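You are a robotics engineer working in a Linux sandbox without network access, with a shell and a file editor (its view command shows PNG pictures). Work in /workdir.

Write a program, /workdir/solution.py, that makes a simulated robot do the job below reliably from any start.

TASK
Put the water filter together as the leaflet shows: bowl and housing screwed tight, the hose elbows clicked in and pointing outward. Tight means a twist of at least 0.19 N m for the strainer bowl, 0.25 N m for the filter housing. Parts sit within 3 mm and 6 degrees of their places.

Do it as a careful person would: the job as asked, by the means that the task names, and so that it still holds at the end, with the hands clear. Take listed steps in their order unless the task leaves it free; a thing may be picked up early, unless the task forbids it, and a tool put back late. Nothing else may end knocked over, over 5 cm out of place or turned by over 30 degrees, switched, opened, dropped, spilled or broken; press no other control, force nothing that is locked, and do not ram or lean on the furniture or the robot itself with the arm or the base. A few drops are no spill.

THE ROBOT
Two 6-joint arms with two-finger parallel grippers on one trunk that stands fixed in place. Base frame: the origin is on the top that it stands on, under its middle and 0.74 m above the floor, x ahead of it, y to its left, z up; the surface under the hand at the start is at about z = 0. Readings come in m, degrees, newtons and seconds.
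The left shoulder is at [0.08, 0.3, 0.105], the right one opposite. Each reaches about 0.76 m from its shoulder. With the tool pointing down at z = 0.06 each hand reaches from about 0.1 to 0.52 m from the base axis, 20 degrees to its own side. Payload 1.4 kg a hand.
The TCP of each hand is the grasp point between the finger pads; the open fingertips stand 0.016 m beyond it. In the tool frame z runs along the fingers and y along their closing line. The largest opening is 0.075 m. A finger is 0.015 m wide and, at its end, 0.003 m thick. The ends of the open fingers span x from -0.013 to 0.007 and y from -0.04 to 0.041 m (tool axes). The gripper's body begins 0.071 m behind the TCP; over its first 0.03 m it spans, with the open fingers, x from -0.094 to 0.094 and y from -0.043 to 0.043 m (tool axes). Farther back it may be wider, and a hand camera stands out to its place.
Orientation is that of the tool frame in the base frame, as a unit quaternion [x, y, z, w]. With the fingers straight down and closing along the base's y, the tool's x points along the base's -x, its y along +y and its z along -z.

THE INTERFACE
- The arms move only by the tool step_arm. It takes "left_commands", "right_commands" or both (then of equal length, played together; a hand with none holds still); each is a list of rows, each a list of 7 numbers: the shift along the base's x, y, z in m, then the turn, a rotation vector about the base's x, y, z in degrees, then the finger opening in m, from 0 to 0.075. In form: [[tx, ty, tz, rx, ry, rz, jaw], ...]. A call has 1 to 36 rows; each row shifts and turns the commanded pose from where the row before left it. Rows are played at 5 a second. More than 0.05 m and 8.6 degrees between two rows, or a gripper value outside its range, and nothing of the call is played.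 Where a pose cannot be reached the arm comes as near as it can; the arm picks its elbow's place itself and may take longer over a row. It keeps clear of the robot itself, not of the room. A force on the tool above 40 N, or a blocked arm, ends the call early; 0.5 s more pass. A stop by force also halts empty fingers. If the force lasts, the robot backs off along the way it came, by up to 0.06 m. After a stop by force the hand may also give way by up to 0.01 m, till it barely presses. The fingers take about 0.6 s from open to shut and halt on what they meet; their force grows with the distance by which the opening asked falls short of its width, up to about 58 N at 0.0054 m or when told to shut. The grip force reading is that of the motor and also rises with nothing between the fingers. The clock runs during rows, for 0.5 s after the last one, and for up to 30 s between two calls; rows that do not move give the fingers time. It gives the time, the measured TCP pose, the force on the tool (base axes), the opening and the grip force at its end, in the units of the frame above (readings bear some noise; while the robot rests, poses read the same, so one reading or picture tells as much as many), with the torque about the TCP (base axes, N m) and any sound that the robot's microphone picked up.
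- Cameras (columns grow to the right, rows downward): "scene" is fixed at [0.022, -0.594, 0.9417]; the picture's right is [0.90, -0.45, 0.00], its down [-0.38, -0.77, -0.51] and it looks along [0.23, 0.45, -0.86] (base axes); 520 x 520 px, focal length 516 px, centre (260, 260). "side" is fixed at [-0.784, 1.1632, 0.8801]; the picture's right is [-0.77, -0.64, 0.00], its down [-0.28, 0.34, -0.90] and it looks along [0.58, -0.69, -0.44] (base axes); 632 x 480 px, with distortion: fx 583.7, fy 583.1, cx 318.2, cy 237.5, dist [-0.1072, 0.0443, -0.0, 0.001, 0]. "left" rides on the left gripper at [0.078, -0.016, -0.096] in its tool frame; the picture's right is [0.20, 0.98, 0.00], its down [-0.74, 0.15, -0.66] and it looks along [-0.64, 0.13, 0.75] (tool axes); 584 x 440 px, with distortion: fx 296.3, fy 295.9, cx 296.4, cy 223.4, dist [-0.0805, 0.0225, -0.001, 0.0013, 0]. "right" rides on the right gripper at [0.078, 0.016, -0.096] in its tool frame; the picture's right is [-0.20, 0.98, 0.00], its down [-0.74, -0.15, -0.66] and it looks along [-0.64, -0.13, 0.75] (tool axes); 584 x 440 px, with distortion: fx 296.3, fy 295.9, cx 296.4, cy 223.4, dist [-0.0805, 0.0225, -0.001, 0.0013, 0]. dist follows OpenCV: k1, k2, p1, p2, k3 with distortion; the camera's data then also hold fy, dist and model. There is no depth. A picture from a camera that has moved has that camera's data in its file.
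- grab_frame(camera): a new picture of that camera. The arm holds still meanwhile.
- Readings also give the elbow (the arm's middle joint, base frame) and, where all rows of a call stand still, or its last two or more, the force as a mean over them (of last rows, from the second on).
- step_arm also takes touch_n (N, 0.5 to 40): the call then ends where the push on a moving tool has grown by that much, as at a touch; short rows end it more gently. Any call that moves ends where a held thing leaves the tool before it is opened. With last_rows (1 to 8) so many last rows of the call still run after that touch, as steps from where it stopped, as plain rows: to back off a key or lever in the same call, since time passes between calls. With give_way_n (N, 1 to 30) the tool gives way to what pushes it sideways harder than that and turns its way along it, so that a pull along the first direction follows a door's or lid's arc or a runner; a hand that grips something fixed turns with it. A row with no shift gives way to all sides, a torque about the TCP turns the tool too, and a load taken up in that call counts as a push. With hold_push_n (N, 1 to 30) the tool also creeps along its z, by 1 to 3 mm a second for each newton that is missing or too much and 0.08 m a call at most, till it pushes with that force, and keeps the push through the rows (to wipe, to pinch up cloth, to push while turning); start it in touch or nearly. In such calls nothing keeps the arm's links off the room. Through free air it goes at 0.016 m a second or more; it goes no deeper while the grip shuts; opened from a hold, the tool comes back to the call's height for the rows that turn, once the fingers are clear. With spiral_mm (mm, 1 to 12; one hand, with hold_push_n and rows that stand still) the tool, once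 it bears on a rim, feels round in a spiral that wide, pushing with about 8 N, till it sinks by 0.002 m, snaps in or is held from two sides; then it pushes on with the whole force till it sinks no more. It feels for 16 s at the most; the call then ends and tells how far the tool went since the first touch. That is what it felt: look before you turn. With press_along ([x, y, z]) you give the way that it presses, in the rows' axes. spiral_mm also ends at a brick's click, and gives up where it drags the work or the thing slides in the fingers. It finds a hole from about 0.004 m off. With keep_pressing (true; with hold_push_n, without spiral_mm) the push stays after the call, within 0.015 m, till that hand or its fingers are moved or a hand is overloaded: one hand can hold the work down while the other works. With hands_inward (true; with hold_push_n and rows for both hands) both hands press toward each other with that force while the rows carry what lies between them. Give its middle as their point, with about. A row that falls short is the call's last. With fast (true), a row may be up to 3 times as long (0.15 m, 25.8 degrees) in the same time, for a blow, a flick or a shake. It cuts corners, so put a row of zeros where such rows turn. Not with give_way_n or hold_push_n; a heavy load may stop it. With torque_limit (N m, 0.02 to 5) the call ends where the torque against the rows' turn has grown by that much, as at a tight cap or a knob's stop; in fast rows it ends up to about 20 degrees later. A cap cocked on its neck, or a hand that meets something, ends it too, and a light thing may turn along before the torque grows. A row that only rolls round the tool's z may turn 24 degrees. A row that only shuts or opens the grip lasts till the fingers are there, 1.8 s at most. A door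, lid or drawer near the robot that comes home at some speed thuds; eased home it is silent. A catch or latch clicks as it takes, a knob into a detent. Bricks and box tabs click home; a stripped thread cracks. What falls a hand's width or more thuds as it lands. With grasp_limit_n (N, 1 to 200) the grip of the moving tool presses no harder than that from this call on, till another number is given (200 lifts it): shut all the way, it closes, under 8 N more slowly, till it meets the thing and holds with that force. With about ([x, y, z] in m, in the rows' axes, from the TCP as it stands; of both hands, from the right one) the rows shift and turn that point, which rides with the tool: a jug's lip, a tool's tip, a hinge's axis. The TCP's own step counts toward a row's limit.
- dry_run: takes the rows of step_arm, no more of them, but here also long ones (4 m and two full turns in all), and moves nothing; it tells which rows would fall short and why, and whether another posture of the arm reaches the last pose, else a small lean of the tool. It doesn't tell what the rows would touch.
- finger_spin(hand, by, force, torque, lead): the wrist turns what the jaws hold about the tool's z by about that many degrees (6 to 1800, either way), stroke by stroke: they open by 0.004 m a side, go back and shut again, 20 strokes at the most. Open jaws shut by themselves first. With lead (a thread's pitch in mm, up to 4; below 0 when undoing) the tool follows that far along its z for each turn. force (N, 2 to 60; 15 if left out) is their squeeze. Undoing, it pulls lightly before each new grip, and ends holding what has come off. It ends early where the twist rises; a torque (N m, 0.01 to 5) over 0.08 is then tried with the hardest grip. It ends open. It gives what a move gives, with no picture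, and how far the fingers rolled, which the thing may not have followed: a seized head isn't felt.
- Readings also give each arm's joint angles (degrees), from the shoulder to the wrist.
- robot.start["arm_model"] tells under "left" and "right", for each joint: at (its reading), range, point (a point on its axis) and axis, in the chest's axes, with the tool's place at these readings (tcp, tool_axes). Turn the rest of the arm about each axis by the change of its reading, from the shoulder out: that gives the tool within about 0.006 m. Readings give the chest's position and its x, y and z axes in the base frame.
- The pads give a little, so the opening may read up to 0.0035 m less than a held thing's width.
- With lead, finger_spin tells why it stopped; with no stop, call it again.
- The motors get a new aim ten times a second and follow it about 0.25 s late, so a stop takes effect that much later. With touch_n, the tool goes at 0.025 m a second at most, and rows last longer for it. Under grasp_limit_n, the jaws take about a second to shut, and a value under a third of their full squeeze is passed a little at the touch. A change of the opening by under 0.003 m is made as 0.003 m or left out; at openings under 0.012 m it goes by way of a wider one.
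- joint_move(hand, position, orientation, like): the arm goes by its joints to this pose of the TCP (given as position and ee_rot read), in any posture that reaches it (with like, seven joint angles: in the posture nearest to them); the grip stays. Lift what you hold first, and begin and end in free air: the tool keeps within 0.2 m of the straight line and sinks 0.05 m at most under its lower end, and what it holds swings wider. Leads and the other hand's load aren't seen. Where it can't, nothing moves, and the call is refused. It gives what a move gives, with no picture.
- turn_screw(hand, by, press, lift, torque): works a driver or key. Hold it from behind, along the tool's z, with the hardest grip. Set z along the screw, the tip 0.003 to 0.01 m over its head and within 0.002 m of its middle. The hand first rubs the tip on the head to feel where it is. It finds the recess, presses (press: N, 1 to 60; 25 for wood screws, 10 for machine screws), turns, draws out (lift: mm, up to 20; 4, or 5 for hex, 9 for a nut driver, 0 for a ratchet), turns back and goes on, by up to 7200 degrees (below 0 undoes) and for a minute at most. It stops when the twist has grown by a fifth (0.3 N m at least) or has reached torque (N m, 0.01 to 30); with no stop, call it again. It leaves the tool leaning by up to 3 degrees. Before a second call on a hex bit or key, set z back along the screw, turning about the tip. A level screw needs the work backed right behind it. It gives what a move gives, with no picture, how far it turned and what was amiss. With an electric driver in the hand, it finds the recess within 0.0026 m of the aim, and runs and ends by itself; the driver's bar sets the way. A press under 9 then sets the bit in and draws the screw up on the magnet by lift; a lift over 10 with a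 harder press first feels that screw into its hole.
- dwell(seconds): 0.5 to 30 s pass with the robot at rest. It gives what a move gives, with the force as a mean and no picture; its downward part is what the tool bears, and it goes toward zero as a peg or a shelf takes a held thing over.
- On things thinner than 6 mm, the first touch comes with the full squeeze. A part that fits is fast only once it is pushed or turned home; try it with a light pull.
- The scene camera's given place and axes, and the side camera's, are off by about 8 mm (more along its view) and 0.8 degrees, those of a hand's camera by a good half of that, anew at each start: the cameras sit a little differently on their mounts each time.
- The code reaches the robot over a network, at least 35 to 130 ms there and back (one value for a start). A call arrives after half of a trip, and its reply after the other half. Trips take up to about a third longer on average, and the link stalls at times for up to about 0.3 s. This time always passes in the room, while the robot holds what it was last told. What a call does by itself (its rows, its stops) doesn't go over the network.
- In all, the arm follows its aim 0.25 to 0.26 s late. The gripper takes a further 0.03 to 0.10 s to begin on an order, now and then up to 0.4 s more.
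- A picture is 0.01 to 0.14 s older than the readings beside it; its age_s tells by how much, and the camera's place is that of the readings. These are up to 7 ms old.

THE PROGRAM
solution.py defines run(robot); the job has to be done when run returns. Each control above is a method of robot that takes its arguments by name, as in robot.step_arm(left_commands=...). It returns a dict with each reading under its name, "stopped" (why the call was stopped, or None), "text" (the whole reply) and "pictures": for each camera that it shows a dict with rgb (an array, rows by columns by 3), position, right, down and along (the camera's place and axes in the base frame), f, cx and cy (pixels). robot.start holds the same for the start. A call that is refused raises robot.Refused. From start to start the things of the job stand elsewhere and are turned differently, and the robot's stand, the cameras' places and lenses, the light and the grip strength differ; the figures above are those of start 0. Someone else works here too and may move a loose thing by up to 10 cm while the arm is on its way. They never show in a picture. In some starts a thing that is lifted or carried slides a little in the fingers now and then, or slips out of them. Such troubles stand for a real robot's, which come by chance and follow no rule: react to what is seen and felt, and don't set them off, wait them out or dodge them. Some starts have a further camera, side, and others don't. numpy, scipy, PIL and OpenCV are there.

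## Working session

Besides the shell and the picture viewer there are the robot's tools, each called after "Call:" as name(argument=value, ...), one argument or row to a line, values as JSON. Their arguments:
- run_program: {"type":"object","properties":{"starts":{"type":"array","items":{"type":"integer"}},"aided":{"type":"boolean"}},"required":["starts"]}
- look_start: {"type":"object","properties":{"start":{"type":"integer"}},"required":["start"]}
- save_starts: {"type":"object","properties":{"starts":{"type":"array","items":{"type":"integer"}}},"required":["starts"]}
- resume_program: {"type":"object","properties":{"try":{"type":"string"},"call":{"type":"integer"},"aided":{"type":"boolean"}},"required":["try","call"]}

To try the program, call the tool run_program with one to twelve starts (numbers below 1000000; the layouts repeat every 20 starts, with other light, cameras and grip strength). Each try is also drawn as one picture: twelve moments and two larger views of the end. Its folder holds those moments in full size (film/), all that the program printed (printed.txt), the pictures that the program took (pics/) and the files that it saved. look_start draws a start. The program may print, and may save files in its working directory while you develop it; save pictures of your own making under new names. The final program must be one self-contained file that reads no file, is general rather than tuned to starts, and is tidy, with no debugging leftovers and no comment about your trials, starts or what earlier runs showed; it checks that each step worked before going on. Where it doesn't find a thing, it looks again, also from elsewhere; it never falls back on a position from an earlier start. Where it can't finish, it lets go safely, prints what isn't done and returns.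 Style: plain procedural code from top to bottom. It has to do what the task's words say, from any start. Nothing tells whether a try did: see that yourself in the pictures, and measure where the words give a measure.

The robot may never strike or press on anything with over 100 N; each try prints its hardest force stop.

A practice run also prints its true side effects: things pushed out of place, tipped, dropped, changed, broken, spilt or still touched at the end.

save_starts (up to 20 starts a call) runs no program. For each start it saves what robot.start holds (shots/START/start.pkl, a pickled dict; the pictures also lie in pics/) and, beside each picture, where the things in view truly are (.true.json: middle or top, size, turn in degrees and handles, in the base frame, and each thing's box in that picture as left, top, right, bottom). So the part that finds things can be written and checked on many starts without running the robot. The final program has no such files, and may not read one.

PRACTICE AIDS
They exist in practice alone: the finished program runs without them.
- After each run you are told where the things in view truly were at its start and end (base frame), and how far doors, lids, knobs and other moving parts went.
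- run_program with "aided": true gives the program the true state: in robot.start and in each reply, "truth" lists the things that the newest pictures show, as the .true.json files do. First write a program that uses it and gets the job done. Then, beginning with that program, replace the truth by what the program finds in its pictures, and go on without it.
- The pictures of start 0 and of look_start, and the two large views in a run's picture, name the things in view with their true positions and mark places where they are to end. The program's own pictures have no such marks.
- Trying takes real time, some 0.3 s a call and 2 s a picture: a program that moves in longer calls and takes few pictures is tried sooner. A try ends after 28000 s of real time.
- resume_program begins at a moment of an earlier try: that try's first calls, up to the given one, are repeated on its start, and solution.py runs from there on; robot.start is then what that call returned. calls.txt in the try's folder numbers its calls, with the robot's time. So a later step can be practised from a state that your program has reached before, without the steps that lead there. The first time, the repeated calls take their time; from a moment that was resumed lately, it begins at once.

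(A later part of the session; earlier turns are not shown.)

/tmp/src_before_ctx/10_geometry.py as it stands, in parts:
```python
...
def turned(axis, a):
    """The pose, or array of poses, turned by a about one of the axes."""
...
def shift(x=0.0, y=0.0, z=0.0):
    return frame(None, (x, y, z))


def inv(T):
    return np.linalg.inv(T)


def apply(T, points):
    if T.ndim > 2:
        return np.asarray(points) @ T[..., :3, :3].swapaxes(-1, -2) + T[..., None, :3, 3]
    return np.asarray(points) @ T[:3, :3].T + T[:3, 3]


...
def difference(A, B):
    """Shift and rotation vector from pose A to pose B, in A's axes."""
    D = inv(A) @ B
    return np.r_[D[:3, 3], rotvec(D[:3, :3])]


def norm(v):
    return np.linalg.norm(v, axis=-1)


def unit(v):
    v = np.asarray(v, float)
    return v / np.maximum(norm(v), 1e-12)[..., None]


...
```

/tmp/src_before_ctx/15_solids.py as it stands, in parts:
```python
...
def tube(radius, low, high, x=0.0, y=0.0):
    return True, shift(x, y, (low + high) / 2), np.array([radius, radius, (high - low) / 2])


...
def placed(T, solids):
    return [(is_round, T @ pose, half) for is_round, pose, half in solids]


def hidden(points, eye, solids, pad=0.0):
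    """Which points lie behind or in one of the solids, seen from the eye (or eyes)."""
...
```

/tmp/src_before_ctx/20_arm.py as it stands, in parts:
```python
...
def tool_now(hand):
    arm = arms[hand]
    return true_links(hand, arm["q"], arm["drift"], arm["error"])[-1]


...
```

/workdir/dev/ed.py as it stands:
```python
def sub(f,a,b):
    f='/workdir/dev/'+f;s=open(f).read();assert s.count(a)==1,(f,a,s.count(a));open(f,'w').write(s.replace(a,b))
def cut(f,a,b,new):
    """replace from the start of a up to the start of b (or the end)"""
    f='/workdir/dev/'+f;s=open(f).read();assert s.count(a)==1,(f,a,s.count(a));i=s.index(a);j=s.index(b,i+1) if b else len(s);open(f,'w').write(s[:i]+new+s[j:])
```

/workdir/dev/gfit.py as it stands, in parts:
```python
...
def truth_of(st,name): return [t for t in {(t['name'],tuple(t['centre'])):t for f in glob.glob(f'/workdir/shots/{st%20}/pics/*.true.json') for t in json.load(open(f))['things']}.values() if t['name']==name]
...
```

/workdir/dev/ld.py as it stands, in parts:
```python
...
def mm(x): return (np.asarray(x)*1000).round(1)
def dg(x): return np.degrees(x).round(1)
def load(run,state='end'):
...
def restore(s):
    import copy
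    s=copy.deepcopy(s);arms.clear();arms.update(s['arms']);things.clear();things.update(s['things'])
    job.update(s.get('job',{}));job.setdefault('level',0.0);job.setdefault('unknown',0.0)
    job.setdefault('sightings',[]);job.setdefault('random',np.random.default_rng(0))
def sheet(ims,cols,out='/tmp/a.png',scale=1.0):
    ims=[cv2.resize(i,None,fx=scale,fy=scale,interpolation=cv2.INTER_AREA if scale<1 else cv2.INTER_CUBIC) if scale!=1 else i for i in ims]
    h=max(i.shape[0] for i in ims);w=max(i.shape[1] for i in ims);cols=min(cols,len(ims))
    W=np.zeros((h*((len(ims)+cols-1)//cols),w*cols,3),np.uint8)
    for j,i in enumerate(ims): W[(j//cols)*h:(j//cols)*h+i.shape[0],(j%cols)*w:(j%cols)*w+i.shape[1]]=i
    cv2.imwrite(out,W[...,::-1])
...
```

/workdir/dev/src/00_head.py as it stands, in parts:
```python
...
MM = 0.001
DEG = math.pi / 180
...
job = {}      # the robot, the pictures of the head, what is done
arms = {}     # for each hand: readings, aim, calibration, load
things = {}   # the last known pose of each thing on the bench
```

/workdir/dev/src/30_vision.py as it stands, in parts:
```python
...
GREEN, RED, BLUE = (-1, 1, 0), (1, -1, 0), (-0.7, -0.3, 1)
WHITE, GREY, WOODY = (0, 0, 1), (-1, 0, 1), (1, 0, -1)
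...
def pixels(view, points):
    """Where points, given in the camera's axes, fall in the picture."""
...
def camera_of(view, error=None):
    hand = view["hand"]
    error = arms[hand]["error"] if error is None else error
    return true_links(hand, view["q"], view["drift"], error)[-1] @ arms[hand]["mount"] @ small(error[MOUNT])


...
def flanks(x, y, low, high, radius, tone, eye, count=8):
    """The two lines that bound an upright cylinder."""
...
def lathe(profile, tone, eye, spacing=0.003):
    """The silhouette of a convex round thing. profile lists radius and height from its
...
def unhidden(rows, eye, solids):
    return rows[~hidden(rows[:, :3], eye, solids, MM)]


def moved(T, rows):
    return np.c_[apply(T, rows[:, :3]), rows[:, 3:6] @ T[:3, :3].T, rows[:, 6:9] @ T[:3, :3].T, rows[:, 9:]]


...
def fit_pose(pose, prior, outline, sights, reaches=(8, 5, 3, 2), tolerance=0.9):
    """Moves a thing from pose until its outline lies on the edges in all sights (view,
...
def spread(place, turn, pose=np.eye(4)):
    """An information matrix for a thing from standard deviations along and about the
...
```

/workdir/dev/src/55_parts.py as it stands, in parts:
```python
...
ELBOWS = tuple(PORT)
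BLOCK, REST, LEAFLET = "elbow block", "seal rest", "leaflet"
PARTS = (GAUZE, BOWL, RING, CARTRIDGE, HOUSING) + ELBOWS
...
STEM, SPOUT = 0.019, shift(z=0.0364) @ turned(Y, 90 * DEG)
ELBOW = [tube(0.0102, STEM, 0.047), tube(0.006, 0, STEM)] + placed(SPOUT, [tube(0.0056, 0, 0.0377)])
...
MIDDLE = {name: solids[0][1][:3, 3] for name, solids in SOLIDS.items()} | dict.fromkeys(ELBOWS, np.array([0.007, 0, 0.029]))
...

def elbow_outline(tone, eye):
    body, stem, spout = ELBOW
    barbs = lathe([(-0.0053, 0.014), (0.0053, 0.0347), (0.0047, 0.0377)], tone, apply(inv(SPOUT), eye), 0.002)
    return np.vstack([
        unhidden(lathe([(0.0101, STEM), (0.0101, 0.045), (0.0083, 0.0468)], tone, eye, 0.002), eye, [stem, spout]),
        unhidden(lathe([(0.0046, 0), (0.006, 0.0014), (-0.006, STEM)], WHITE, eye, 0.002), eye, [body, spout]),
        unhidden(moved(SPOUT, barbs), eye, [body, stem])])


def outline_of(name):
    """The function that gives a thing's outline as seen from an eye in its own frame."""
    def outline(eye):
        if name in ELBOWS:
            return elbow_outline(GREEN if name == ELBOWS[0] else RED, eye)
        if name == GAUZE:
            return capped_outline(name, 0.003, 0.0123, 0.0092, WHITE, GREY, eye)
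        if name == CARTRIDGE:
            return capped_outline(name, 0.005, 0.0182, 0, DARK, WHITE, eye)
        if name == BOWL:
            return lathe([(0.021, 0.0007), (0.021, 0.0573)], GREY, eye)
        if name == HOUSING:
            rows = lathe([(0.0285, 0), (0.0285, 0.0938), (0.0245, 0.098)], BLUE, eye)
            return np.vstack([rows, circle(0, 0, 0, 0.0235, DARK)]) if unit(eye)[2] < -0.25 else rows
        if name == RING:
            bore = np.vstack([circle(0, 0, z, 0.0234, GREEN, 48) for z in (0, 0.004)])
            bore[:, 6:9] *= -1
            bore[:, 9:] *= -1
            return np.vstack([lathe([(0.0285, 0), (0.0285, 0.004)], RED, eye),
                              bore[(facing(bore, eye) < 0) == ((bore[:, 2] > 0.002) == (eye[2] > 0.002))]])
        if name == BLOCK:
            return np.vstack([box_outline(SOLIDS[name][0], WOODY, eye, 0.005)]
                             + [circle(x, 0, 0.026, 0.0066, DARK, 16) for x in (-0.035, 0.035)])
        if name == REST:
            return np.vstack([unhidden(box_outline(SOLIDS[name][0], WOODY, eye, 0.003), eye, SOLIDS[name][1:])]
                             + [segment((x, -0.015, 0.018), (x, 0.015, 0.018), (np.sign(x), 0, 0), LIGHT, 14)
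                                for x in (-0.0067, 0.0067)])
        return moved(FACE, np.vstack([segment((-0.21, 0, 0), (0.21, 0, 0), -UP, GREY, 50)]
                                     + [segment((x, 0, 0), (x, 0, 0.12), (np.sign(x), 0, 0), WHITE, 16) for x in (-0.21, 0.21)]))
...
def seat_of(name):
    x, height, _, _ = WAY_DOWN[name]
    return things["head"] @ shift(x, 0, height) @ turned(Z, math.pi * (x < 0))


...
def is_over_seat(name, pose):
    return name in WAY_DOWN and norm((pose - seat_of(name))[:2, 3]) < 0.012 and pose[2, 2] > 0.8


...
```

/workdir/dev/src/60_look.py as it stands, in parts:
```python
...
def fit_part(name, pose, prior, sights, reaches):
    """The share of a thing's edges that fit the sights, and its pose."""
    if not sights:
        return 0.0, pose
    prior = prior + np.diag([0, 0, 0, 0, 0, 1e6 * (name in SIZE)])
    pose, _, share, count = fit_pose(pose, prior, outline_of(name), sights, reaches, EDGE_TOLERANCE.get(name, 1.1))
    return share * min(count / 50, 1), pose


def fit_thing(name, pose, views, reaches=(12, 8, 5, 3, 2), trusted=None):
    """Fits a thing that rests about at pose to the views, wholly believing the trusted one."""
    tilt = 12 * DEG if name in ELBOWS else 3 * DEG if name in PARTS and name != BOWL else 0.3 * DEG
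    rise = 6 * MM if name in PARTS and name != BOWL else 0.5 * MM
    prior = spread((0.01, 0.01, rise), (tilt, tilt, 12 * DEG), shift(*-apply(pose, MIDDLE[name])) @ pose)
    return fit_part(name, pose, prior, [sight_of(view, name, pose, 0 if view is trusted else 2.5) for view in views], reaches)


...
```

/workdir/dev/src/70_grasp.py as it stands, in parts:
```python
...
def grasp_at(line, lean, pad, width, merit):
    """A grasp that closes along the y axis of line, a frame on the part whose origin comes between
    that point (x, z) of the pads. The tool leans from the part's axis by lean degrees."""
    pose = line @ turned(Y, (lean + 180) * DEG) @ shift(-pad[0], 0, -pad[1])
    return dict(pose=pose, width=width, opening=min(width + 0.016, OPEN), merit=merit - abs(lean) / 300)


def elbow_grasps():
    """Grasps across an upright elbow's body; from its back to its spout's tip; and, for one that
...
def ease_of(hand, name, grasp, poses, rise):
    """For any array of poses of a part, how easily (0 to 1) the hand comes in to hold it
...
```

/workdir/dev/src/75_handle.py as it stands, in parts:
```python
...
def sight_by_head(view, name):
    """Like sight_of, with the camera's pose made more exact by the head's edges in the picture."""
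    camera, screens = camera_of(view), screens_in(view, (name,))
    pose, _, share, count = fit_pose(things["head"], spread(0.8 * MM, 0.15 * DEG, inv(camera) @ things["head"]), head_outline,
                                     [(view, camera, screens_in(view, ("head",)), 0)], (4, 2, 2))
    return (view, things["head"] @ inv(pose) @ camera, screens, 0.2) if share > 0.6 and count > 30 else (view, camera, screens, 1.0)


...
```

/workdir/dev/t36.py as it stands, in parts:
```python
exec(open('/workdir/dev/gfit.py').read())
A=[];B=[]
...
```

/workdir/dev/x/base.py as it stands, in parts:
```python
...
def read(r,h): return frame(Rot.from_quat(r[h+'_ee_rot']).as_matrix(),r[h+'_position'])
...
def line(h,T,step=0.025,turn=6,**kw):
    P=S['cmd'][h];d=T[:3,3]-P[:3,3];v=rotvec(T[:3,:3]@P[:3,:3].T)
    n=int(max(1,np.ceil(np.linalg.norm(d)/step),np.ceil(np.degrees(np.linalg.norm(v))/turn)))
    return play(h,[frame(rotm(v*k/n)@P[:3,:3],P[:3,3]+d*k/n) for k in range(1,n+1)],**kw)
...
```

View /tmp/b.png

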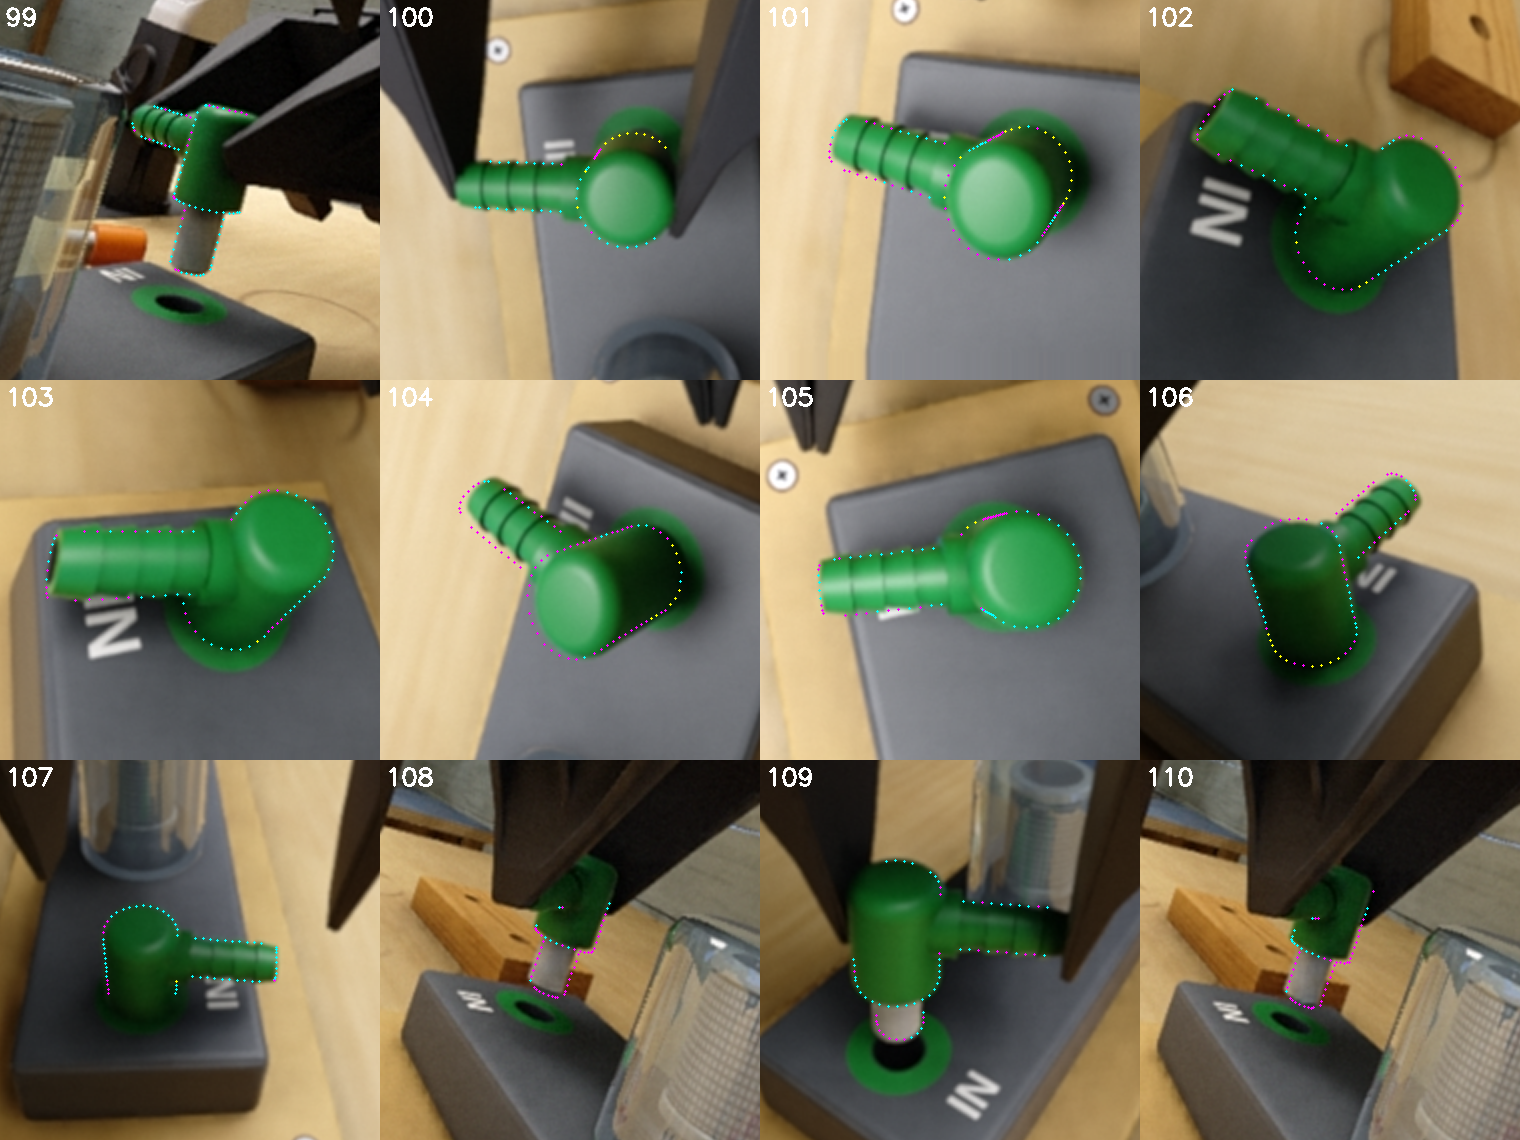

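View /tmp/a.png

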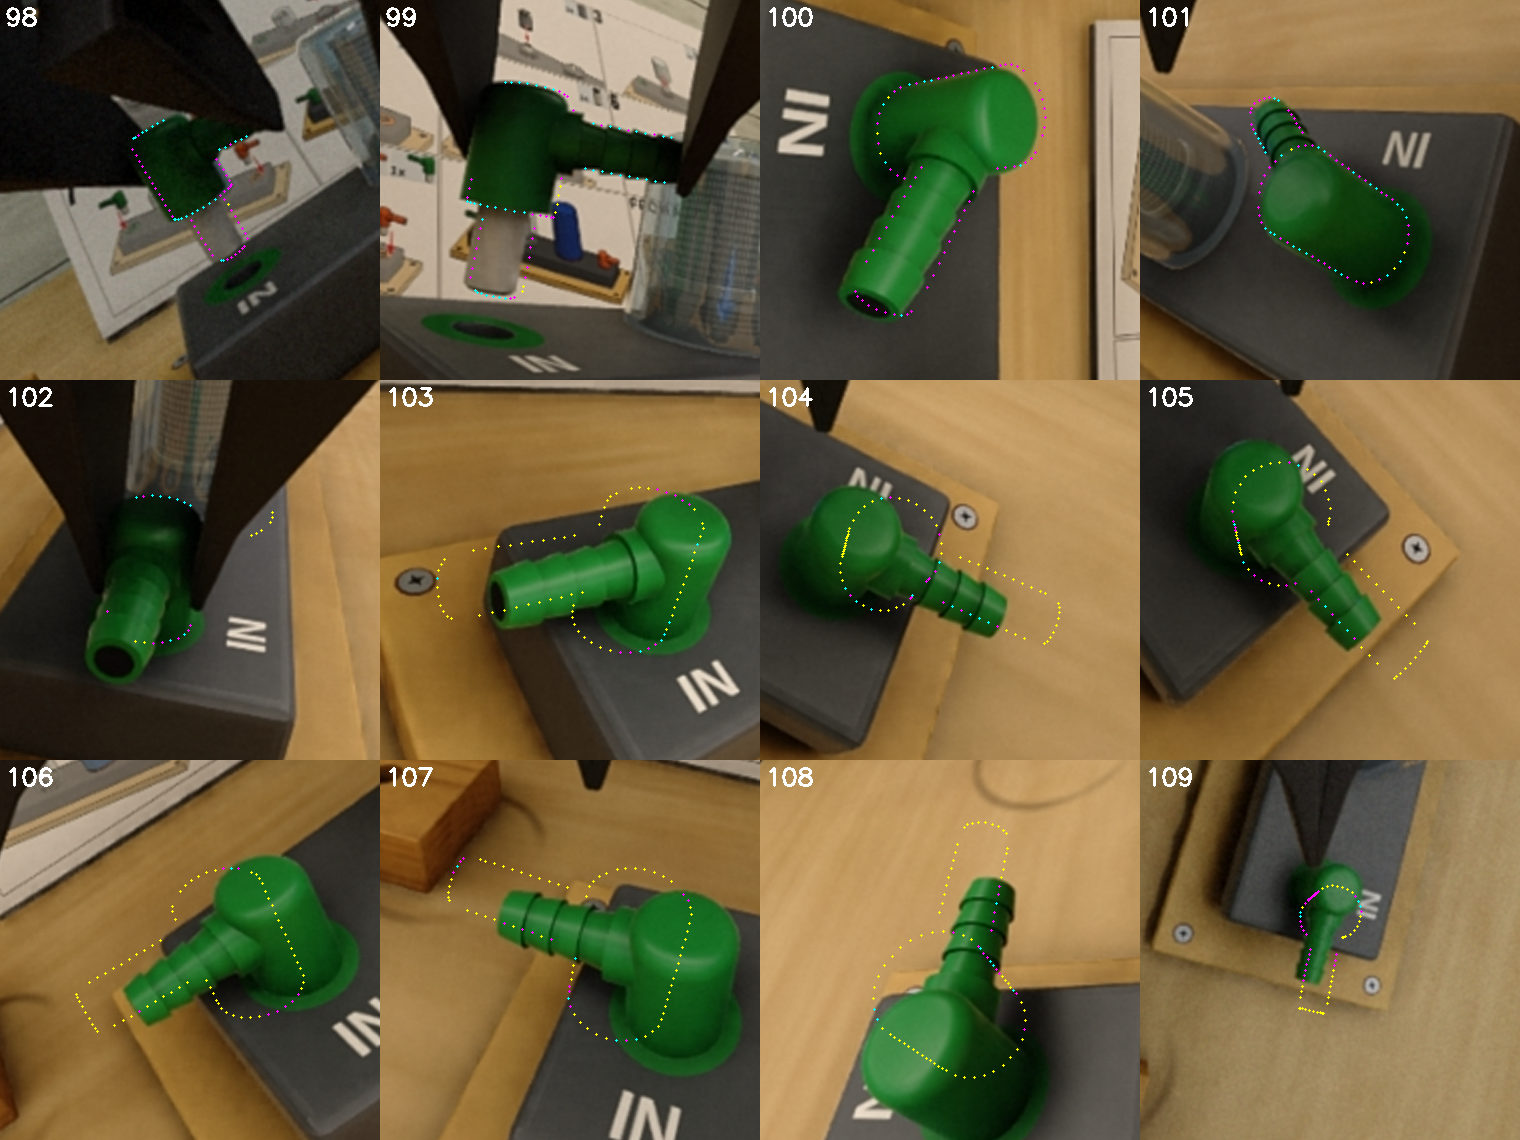

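```bash
cd /workdir/dev; cat > t37.py <<'E'
exec(open('/workdir/dev/gfit.py').read())
# rectified side views of the spout
ims=[]
for run,n,name in (('021_start4',103,ELBOWS[0]),('021_start4',105,ELBOWS[0]),('021_start4',100,ELBOWS[0]),('021_start4',107,ELBOWS[0])):
    D,V=load(run);v=V[n];restore(v['state'])
    p=things[name] if n!=100 else tool_now('left')@arms['left']['in hand']
    sh,p=fit_thing(name,p,[v],(5,3,2),v);C=camera_of(v);eye=apply(inv(p),C[:3,3])
    o=np.array([0,0,0.0364]);side=unit(np.cross([1,0,0],eye-o))
    xs,ys=np.meshgrid(np.arange(-14,42,1/14)*MM,np.arange(-13,13,1/14)*MM)
    P=o+xs[...,None]*[1,0,0]+ys[...,None]*side
    uv=pixels(v,apply(inv(C)@p,P.reshape(-1,3))).reshape(*xs.shape,2).astype(np.float32)
    im=cv2.remap(v['rgb'],uv,None,cv2.INTER_CUBIC);im=np.clip(im*1.4,0,255).astype(np.uint8)
    for x in range(-10,41,5): cv2.line(im,((x+14)*14,0),((x+14)*14,60),(255,0,255));cv2.putText(im,str(x),((x+14)*14+2,20),0,0.5,(255,255,255),1)
    for y in (-10,-6,-5,5,6,10): cv2.line(im,(740,(y+13)*14),(784,(y+13)*14),(255,0,255))
    print(n,sh,unit(eye-o-[0.02,0,0]));ims.append(im)
sheet(ims,2)
E
python3 t37.py && echo ok
```

```text
103 0.9516129032258065 [0.2269 0.3591 0.9053]
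105 0.92 [-0.0741 -0.0181  0.9971]
100 0.781860465116279 [-0.2459 -0.2141  0.9454]
107 0.9672131147540983 [-0.0452 -0.5252  0.8498]
ok
```

View /tmp/a.png

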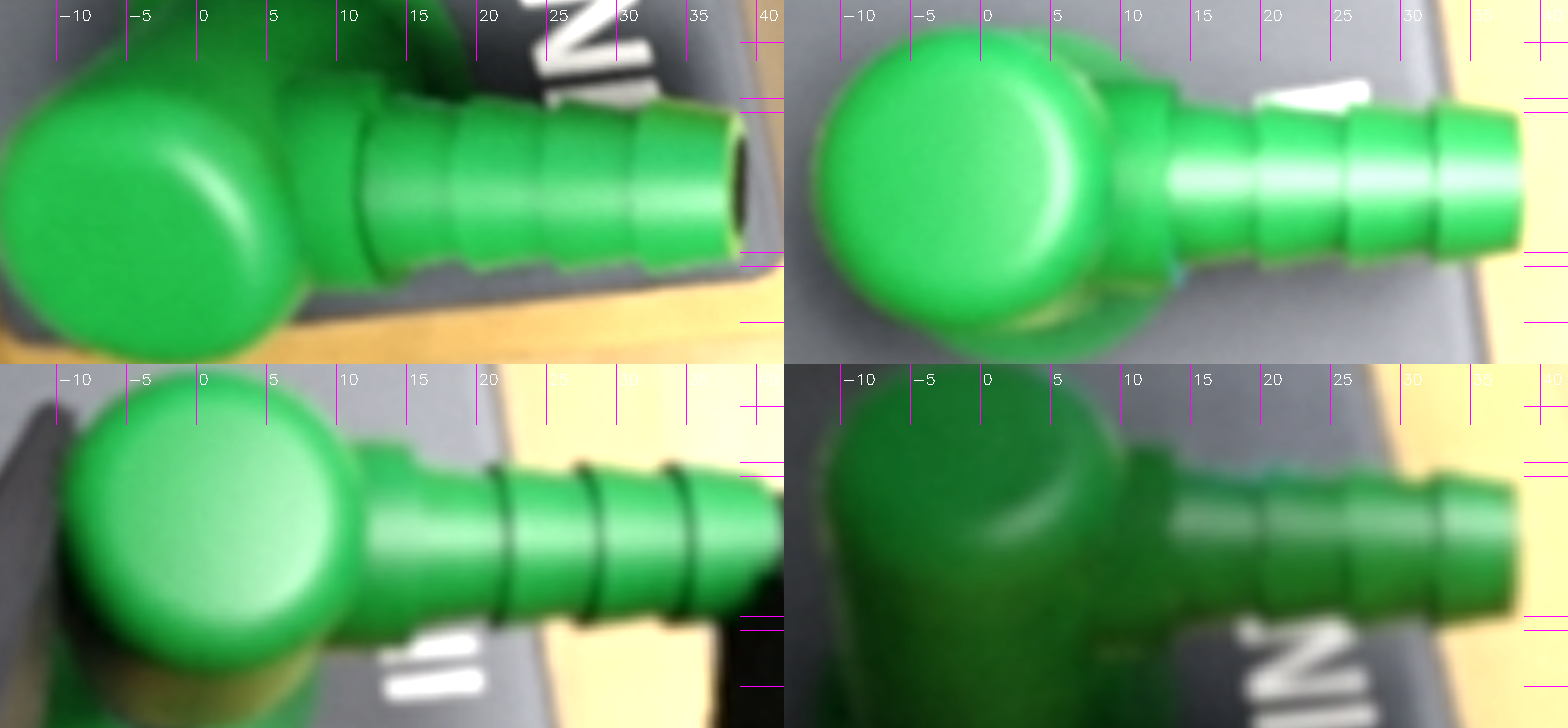

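```bash
cd /workdir/dev; python3 - <<'E'
from ed import *
cut('src/55_parts.py','def elbow_outline(','def outline_of(','''def elbow_outline(tone, eye, in_port):
    """Edges in front of the elbow's own colour don't show; a port has a ring of that colour."""
    body, stem, spout = ELBOW
    side = apply(inv(SPOUT), eye)
    barbs = [flanks(0, 0, z, z + 0.002, radius, tone, side, 1) for start in (0.014, 0.02, 0.026, 0.032)
             for z, radius in ((start + 0.001, 0.0055), (start + 0.003, 0.0052))]
    barbs = moved(SPOUT, np.vstack(barbs + [lathe([(-0.0052, 0.036), (0.0048, 0.0379)], tone, side, 0.002)]))
    trunk = lathe([(0.0101, STEM), (0.0101, 0.045), (0.0083, 0.0468)], tone, eye, 0.002)
    rows = []
    for edges, other in ((trunk, placed(SPOUT, [tube(0.007, 0.004, 0.014)]) + [spout]), (barbs, [body])):
        alike = other + [tube(0.014, STEM - MM, STEM)] * in_port
        rows.append(edges[~hidden(eye + 2 * (edges[:, :3] - eye), eye, alike, 0.5 * MM)])
    pin = lathe([(0.0046, 0), (0.006, 0.0014), (-0.006, STEM)], WHITE, eye, 0.002)
    return unhidden(np.vstack(rows), eye, [stem]) if in_port else np.vstack(
        [unhidden(rows[0], eye, [stem]), rows[1], unhidden(pin, eye, [body, spout])])


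''')
cut('src/55_parts.py','    return unhidden(np.vstack(rows), eye, [stem]) if in_port','def outline_of(','''    return np.vstack([unhidden(np.vstack(rows), eye, [stem])] + [unhidden(pin, eye, [body, spout])] * (not in_port))


''')
sub('src/55_parts.py','def outline_of(name):','def outline_of(name, in_place=False):')
sub('src/55_parts.py','else RED, eye)','else RED, eye, in_place)')
sub('src/60_look.py','''    pose, _, share, count = fit_pose(pose, prior, outline_of(name), sights,''','''    outline = outline_of(name, is_over_seat(name, pose) and pose[2, 3] < seat_of(name)[2, 3] + 0.006)
    pose, _, share, count = fit_pose(pose, prior, outline, sights,''')
E
cat > t38.py <<'E'
exec(open('/workdir/dev/gfit.py').read())
def replay(run,name,groups):
    D,V=load(run)
    for g in groups:
        restore(V[g[-1]]['state']);views=[V[k] for k in g];guess=things[name];S=[sight_by_head(v,name) for v in views]
        out=[]
        for slack in (0.2,1.0):
          for prior in (spread((3*MM,3*MM,5*MM),(4*DEG,4*DEG,15*DEG),shift(*-MIDDLE[name])),spread((.5*MM,.5*MM,4*MM),(1.5*DEG,1.5*DEG,15*DEG),shift(z=-0.012))):
            sh,p=fit_part(name,guess,prior,[s[:3]+(max(slack,s[3]),) for s in S],(12,8,5,3,2));d=difference(seat_of(name),p);out.append(f'{sh:.2f} {mm(d[:3])} {dg(d[3:])}')
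        print(g,[s[3] for s in S],[float(mm(norm((s[1]-camera_of(s[0]))[:3,3]))) for s in S]);print('   ',' | '.join(out))
replay('021_start4',ELBOWS[0],[(101,102),(101,102,103,104),(112,113),(115,116),(118,119)])
replay('021_start4',ELBOWS[1],[(130,131),(132,133),(134,135),(136,137)])
replay('021_start5',ELBOWS[0],[(100,101)])
E
python3 t38.py
```

```text
Traceback (most recent call last):
  File "/workdir/dev/t38.py", line 11, in <module>
    replay('021_start4',ELBOWS[0],[(101,102),(101,102,103,104),(112,113),(115,116),(118,119)])
    ~~~~~~^^^^^^^^^^^^^^^^^^^^^^^^^^^^^^^^^^^^^^^^^^^^^^^^^^^^^^^^^^^^^^^^^^^^^^^^^^^^^^^^^^^^
  File "/workdir/dev/t38.py", line 9, in replay
    sh,p=fit_part(name,guess,prior,[s[:3]+(max(slack,s[3]),) for s in S],(12,8,5,3,2));d=difference(seat_of(name),p);out.append(f'{sh:.2f} {mm(d[:3])} {dg(d[3:])}')
         ~~~~~~~~^^^^^^^^^^^^^^^^^^^^^^^^^^^^^^^^^^^^^^^^^^^^^^^^^^^^^^^^^^^^^^^^^^^^^
  File "<string>", line 1336, in fit_part
  File "<string>", line 497, in fit_pose
  File "<string>", line 923, in outline
  File "<string>", line 913, in elbow_outline
TypeError: can't multiply sequence by non-int of type 'numpy.bool'
```

```bash
cd /workdir/dev; python3 - <<'E'
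from ed import *
sub('src/55_parts.py','other + [tube(0.014, STEM - MM, STEM)] * in_port','other + [tube(0.014, STEM - MM, STEM)] if in_port else other')
E
python3 t38.py
```

```text
(101, 102) [0.2, 0.2] [0.5, 0.3]
    0.94 [ 0.1 -0.2  0.6] [-0.1 -0.1 82.8] | 0.94 [-0.  -0.1  0.6] [ 0.  -0.  82.8] | 0.94 [-0.1 -0.2  0.7] [ 0.   0.  82.8] | 0.94 [-0.1 -0.1  0.7] [ 0.  -0.1 82.8]
(101, 102, 103, 104) [0.2, 0.2, 1.0, 0.2] [0.5, 0.3, 0.0, 0.8]
    0.91 [-0.4  0.   0.8] [ 0.5  0.2 82.7] | 0.91 [-0.1  0.   0.7] [ 0.2 -0.2 82.8] | 0.92 [-0.3 -0.3  1.1] [ 0.4  0.4 82.6] | 0.92 [-0.1 -0.3  1.1] [ 0.2  0.1 82.7]
(112, 113) [0.2, 0.2] [0.9, 0.5]
    0.96 [0.6 0.6 0.7] [ -0.4  -1.6 127.6] | 0.96 [0.  0.1 0.6] [  0.3  -0.4 127.5] | 0.96 [0.1 0.2 0.7] [  0.3  -0.4 127.6] | 0.96 [-0.   0.1  0.7] [  0.4  -0.1 127.5]
(115, 116) [0.2, 0.2] [0.8, 0.9]
    0.98 [-0.7 -0.8  1. ] [-1.   1.4  0.4] | 0.94 [0.1 0.  0.4] [0.1 0.2 0.3] | 0.99 [-0.4 -0.8  0.7] [-1.   1.1  0.4] | 0.98 [0.3 0.  0.5] [0.1 0.3 0.4]
(118, 119) [0.2, 0.2] [1.3, 0.8]
    0.97 [-0.1  0.5 -0.5] [ 0.8 -0.1 -0.6] | 0.96 [-0.2  0.3 -0.5] [ 0.4  0.1 -0.7] | 0.97 [-0.   0.4 -0.6] [ 0.6 -0.1 -0.6] | 0.97 [-0.3  0.2 -0.5] [ 0.4  0.2 -0.7]
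(130, 131) [0.2, 0.2] [0.4, 0.6]
    0.95 [-0.9  0.1  0.7] [ -1.2   0.4 -96. ] | 0.96 [-0.1 -0.   0.7] [ -0.4  -0.5 -96.1] | 0.95 [-0.7 -0.   0.7] [ -1.    0.1 -96. ] | 0.96 [-0.1 -0.1  0.7] [ -0.4  -0.5 -96. ]
(132, 133) [0.2, 0.2] [1.1, 0.8]
    0.98 [0.  0.1 1. ] [  0.3   0.2 -90. ] | 0.99 [ 0.2 -0.   1. ] [  0.4  -0.2 -90. ] | 0.98 [0.4 0.  1.2] [  0.7  -0.3 -90. ] | 0.98 [ 0.3 -0.1  1.1] [  0.5  -0.3 -89.9]
(134, 135) [0.2, 0.2] [0.5, 0.5]
    0.91 [0.3 0.5 0.8] [  1.  -0. -90.] | 0.92 [0.1 0.5 0.8] [  0.8   0.1 -90. ] | 0.91 [0.4 0.4 0.8] [  1.1  -0.2 -90. ] | 0.92 [0.1 0.4 0.8] [  0.7   0.2 -90. ]
(136, 137) [0.2, 0.2] [0.8, 0.9]
    0.91 [0.3 0.4 1.3] [  0.8  -0.9 -89.7] | 0.91 [-0.   0.4  1.3] [  0.5  -0.5 -89.6] | 0.81 [-0.1  0.2  1.3] [  0.2  -0.7 -89.9] | 0.85 [-0.   0.3  1.3] [  0.4  -0.6 -89.8]
(100, 101) [0.2, 0.2] [0.9, 0.7]
    0.97 [-0.1 -0.1  1.1] [ -0.3   0.7 143.5] | 0.95 [-0.1 -0.1  1.2] [ -0.3   0.6 143.2] | 0.96 [-0.3 -0.4  1. ] [ -0.2   1.3 143.4] | 0.96 [-0.1 -0.1  1.1] [ -0.2   0.7 143.2]
```

```bash
cd /workdir/dev; cat t14.py; echo ------; cat t16.py | head -30; ls *.pkl
```

```text
exec(open('/workdir/dev/gfit.py').read())
import time
SEAT={GAUZE:(-0.048,0.054,0.022),BOWL:(-0.048,0.044,0.062),RING:(0.045,0.042,0.034),CARTRIDGE:(0.045,0.058,0.022),HOUSING:(0.045,0.05,0.1),ELBOWS[0]:(-0.124,0.034,0.02),ELBOWS[1]:(0.124,0.034,0.02)}
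def scene(run):
    f=f'/tmp/scene_{run}.pkl'
    if not os.path.exists(f):
        D,V=load(run);V=V[:38]
        for n in list(things):
            if n!='head': del things[n]
        for name in (LEAFLET,HOUSING,RING,REST,BLOCK)+ELBOWS+(CARTRIDGE,GAUZE,BOWL):
            sh,pose,n=find_in(name,V,V);things[name]=pose
        pickle.dump(dict(arms=arms,things=things),open(f,'wb'))
    restore(pickle.load(open(f,'rb')));job['unknown']=0
if __name__=='__main__':
  for run in sys.argv[1:]:
    scene(run)
    for name in PARTS:
        x,z,rise=SEAT[name];target=things['head']@shift(x,0,z)
        if name in (BOWL,RING)+ELBOWS:
            print(name,things[name][:3,2].round(2),things[name][:3,0].round(2),mm(apply(things[name],skin(SOLIDS[name],0.003))[:,2].min()))
            for h in arms:
                print(h[0],'pick ',''.join(str(min(9,int(np.ceil(e*9)))) for e,_ in holds(h,name,things[name],0.04)))
                print(h[0],'place',''.join(str(min(9,int(np.ceil(e*9)))) for e,_ in holds(h,name,target,rise,True)))
        things[name]=target
------
__name__='x'
exec(open('/workdir/dev/t14.py').read())
def why(hand,name,pose,rise=0.04):
    job['level']=min(lowest_of(name,pose),0.002)
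    for g in grasps_of(name):
      for P in turns_of(name,pose):
        T=P@g['pose']
        if abs(T[2,1])>0.42 or T[2,2]>0: continue
        st=np.array([T,T@shift(z=-BACK_OFF),shift(z=rise)@T]);q=joints_for(hand,st);m=joint_margin(q)
        low=apply(T,hand_corners(hand,g['opening']))[:,2].min()-job['level']
        s=f"lean {np.degrees(angle(g['pose'][:3,2],-UP))*np.sign(g['pose'][2,0]):.0f} w{g['width']*1000:.0f} margin {dg(m)} q{dg(q[0])} low {mm(low)}"
        if m.min()>0:
            for n in list(things)+['fixed']:
                if n==name: continue
                r=clearance(hand,q,g['opening'],placed(things[n],SOLIDS[n]) if n!='fixed' else fixed_solids()).min()
                if r<0.012: s+=f' {n} {mm(r)}'
        print(s)
cal007.pkl
head_fit.pkl
sfm_g.pkl
sfm_out.pkl
```

```bash
cd /workdir/dev; cat > t39.py <<'E'
exec(open('/workdir/dev/gfit.py').read())
D,V=load('021_start4');S=V[130]['state']
def table(hx,hy,name,leaf):
    restore(S);things['head']=shift(hx,hy)@turned(Z,-math.pi/2)
    for n in PARTS: things[n]=seat_of(n)
    things[LEAFLET]=shift(leaf,hy)@turned(Z,-math.pi/2)
    for n in (BLOCK,REST): del things[n]
    job['level']=0
    turns=np.radians(np.arange(-180,181,10));P=seat_of(name)@turned(Z,turns)
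    fam={'up':elbow_grasps()[0],
         'spun':[grasp_at(shift(z=0.036)@turned(Z,(spin+d)*DEG),lean,(0,0.004),0.0202,1) for spin in (0,180) for d in (-18,18) for lean in (0,-10,10,20,30)],
         'len':[grasp_at(shift(z=0.0364)@turned(Z,side*90*DEG)@shift(y=-side*0.0138),lean,(0.001,0.008),0.048,1) for side in (-1,1) for lean in (0,-12,12,24,36)]}
    for k,gs in fam.items():
        print(name[:5],hx,hy,k.ljust(4),end=' ')
        for h in arms:
            e=np.max([ease_of(h,name,g,P,0.01) for g in gs],0);print(h[0],''.join(('|' if i==18 else '')+str(min(9,int(np.ceil(x*9)))) for i,x in enumerate(e)),end=' ')
        print()
print(things[LEAFLET][:3,3],things['head'][:3,3])
for hx,hy in ((0.3,-0.05),(0.3,0.05),(0.35,0.0)):
    for name in ELBOWS: table(hx,hy,name,0.45)
E
python3 t39.py; python3 - <<'E'
exec(open('/workdir/dev/gfit.py').read())
print([(st,[t['centre'][:2]+[t['yaw']] for t in truth_of(st,'filter leaflet')][:1]) for st in range(20)])
E
```

```text
[ 0.5305 -0.168   0.0004] [ 0.3066 -0.0532  0.    ]
green 0.3 -0.05 up   l 777777777777777777|7777777777777777777 r 654650077767777777|6546500777677777776 
green 0.3 -0.05 spun l 777777777777777777|7777777777777777777 r 776535774777777777|7765357747777777777 
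green 0.3 -0.05 len  l 000566999999646999|9999879999996000000 r 000089998752000049|8468999999955311750 
orang 0.3 -0.05 up   l 000000000000000000|0000000000000000000 r 777777764410000037|7777777644100000377 
orang 0.3 -0.05 spun l 000000000020000000|0000000000200000000 r 777777777543000777|7777777775430007777 
orang 0.3 -0.05 len  l 000000000000000000|0000000000000000000 r 000000019999989965|5400000499999875000 
green 0.3 0.05 up   l 777777787777777777|7777777877777777777 r 000000000000000000|0000000000000000000 
green 0.3 0.05 spun l 777778777877777777|7777787778777777777 r 000000001001000000|0000000010010000000 
green 0.3 0.05 len  l 000789899999646999|9999998999996000000 r 000000000000000000|0000000000000000000 
orang 0.3 0.05 up   l 000550000774000000|0005500007740000000 r 177777747410000000|1777777474100000001 
orang 0.3 0.05 spun l 055005547607720000|0550055476077200000 r 777777777453000007|7777777774530000077 
orang 0.3 0.05 len  l 025000000008860000|8910000000000200000 r 000000000099999967|5400000002999974000 
green 0.35 0.0 up   l 777777777777777777|7777777777777777777 r 000000007305677777|0000000073056777770 
green 0.35 0.0 spun l 777777777777777777|7777777777777777777 r 000000640070000000|0000006400700000000 
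green 0.35 0.0 len  l 000486589999646999|9999987999996000000 r 000000000000000008|3000000000000000050 
orang 0.35 0.0 up   l 000000000370000000|0000000003700000000 r 777775740410000003|7777757404100000037 
orang 0.35 0.0 spun l 000000017005300000|0000000170053000000 r 777777767303000077|7777777673030000777 
orang 0.35 0.0 len  l 020000000000000000|4500000000000000000 r 000000002999979965|5400000049998770000 
[(0, [[0.591, 0.039, -82.0]]), (1, [[0.662, 0.006, -94.0]]), (2, [[0.64, -0.145, -79.0]]), (3, [[0.653, 0.294, -86.0]]), (4, [[0.619, -0.156, -88.0]]), (5, [[0.535, -0.066, -95.0]]), (6, [[0.651, 0.055, -88.0]]), (7, [[0.615, -0.043, -88.0]]), (8, [[0.639, -0.009, -91.0]]), (9, [[0.613, 0.104, -86.0]]), (10, [[0.623, 0.012, -91.0]]), (11, [[0.618, -0.201, -89.0]]), (12, [[0.648, -0.035, -84.0]]), (13, [[0.661, -0.046, -87.0]]), (14, [[0.679, 0.12, -91.0]]), (15, [[0.671, 0.123, -91.0]]), (16, [[0.591, -0.012, -90.0]]), (17, [[0.579, 0.025, -92.0]]), (18, [[0.646, 0.151, -86.0]]), (19, [[0.584, -0.23, -93.0]])]
```

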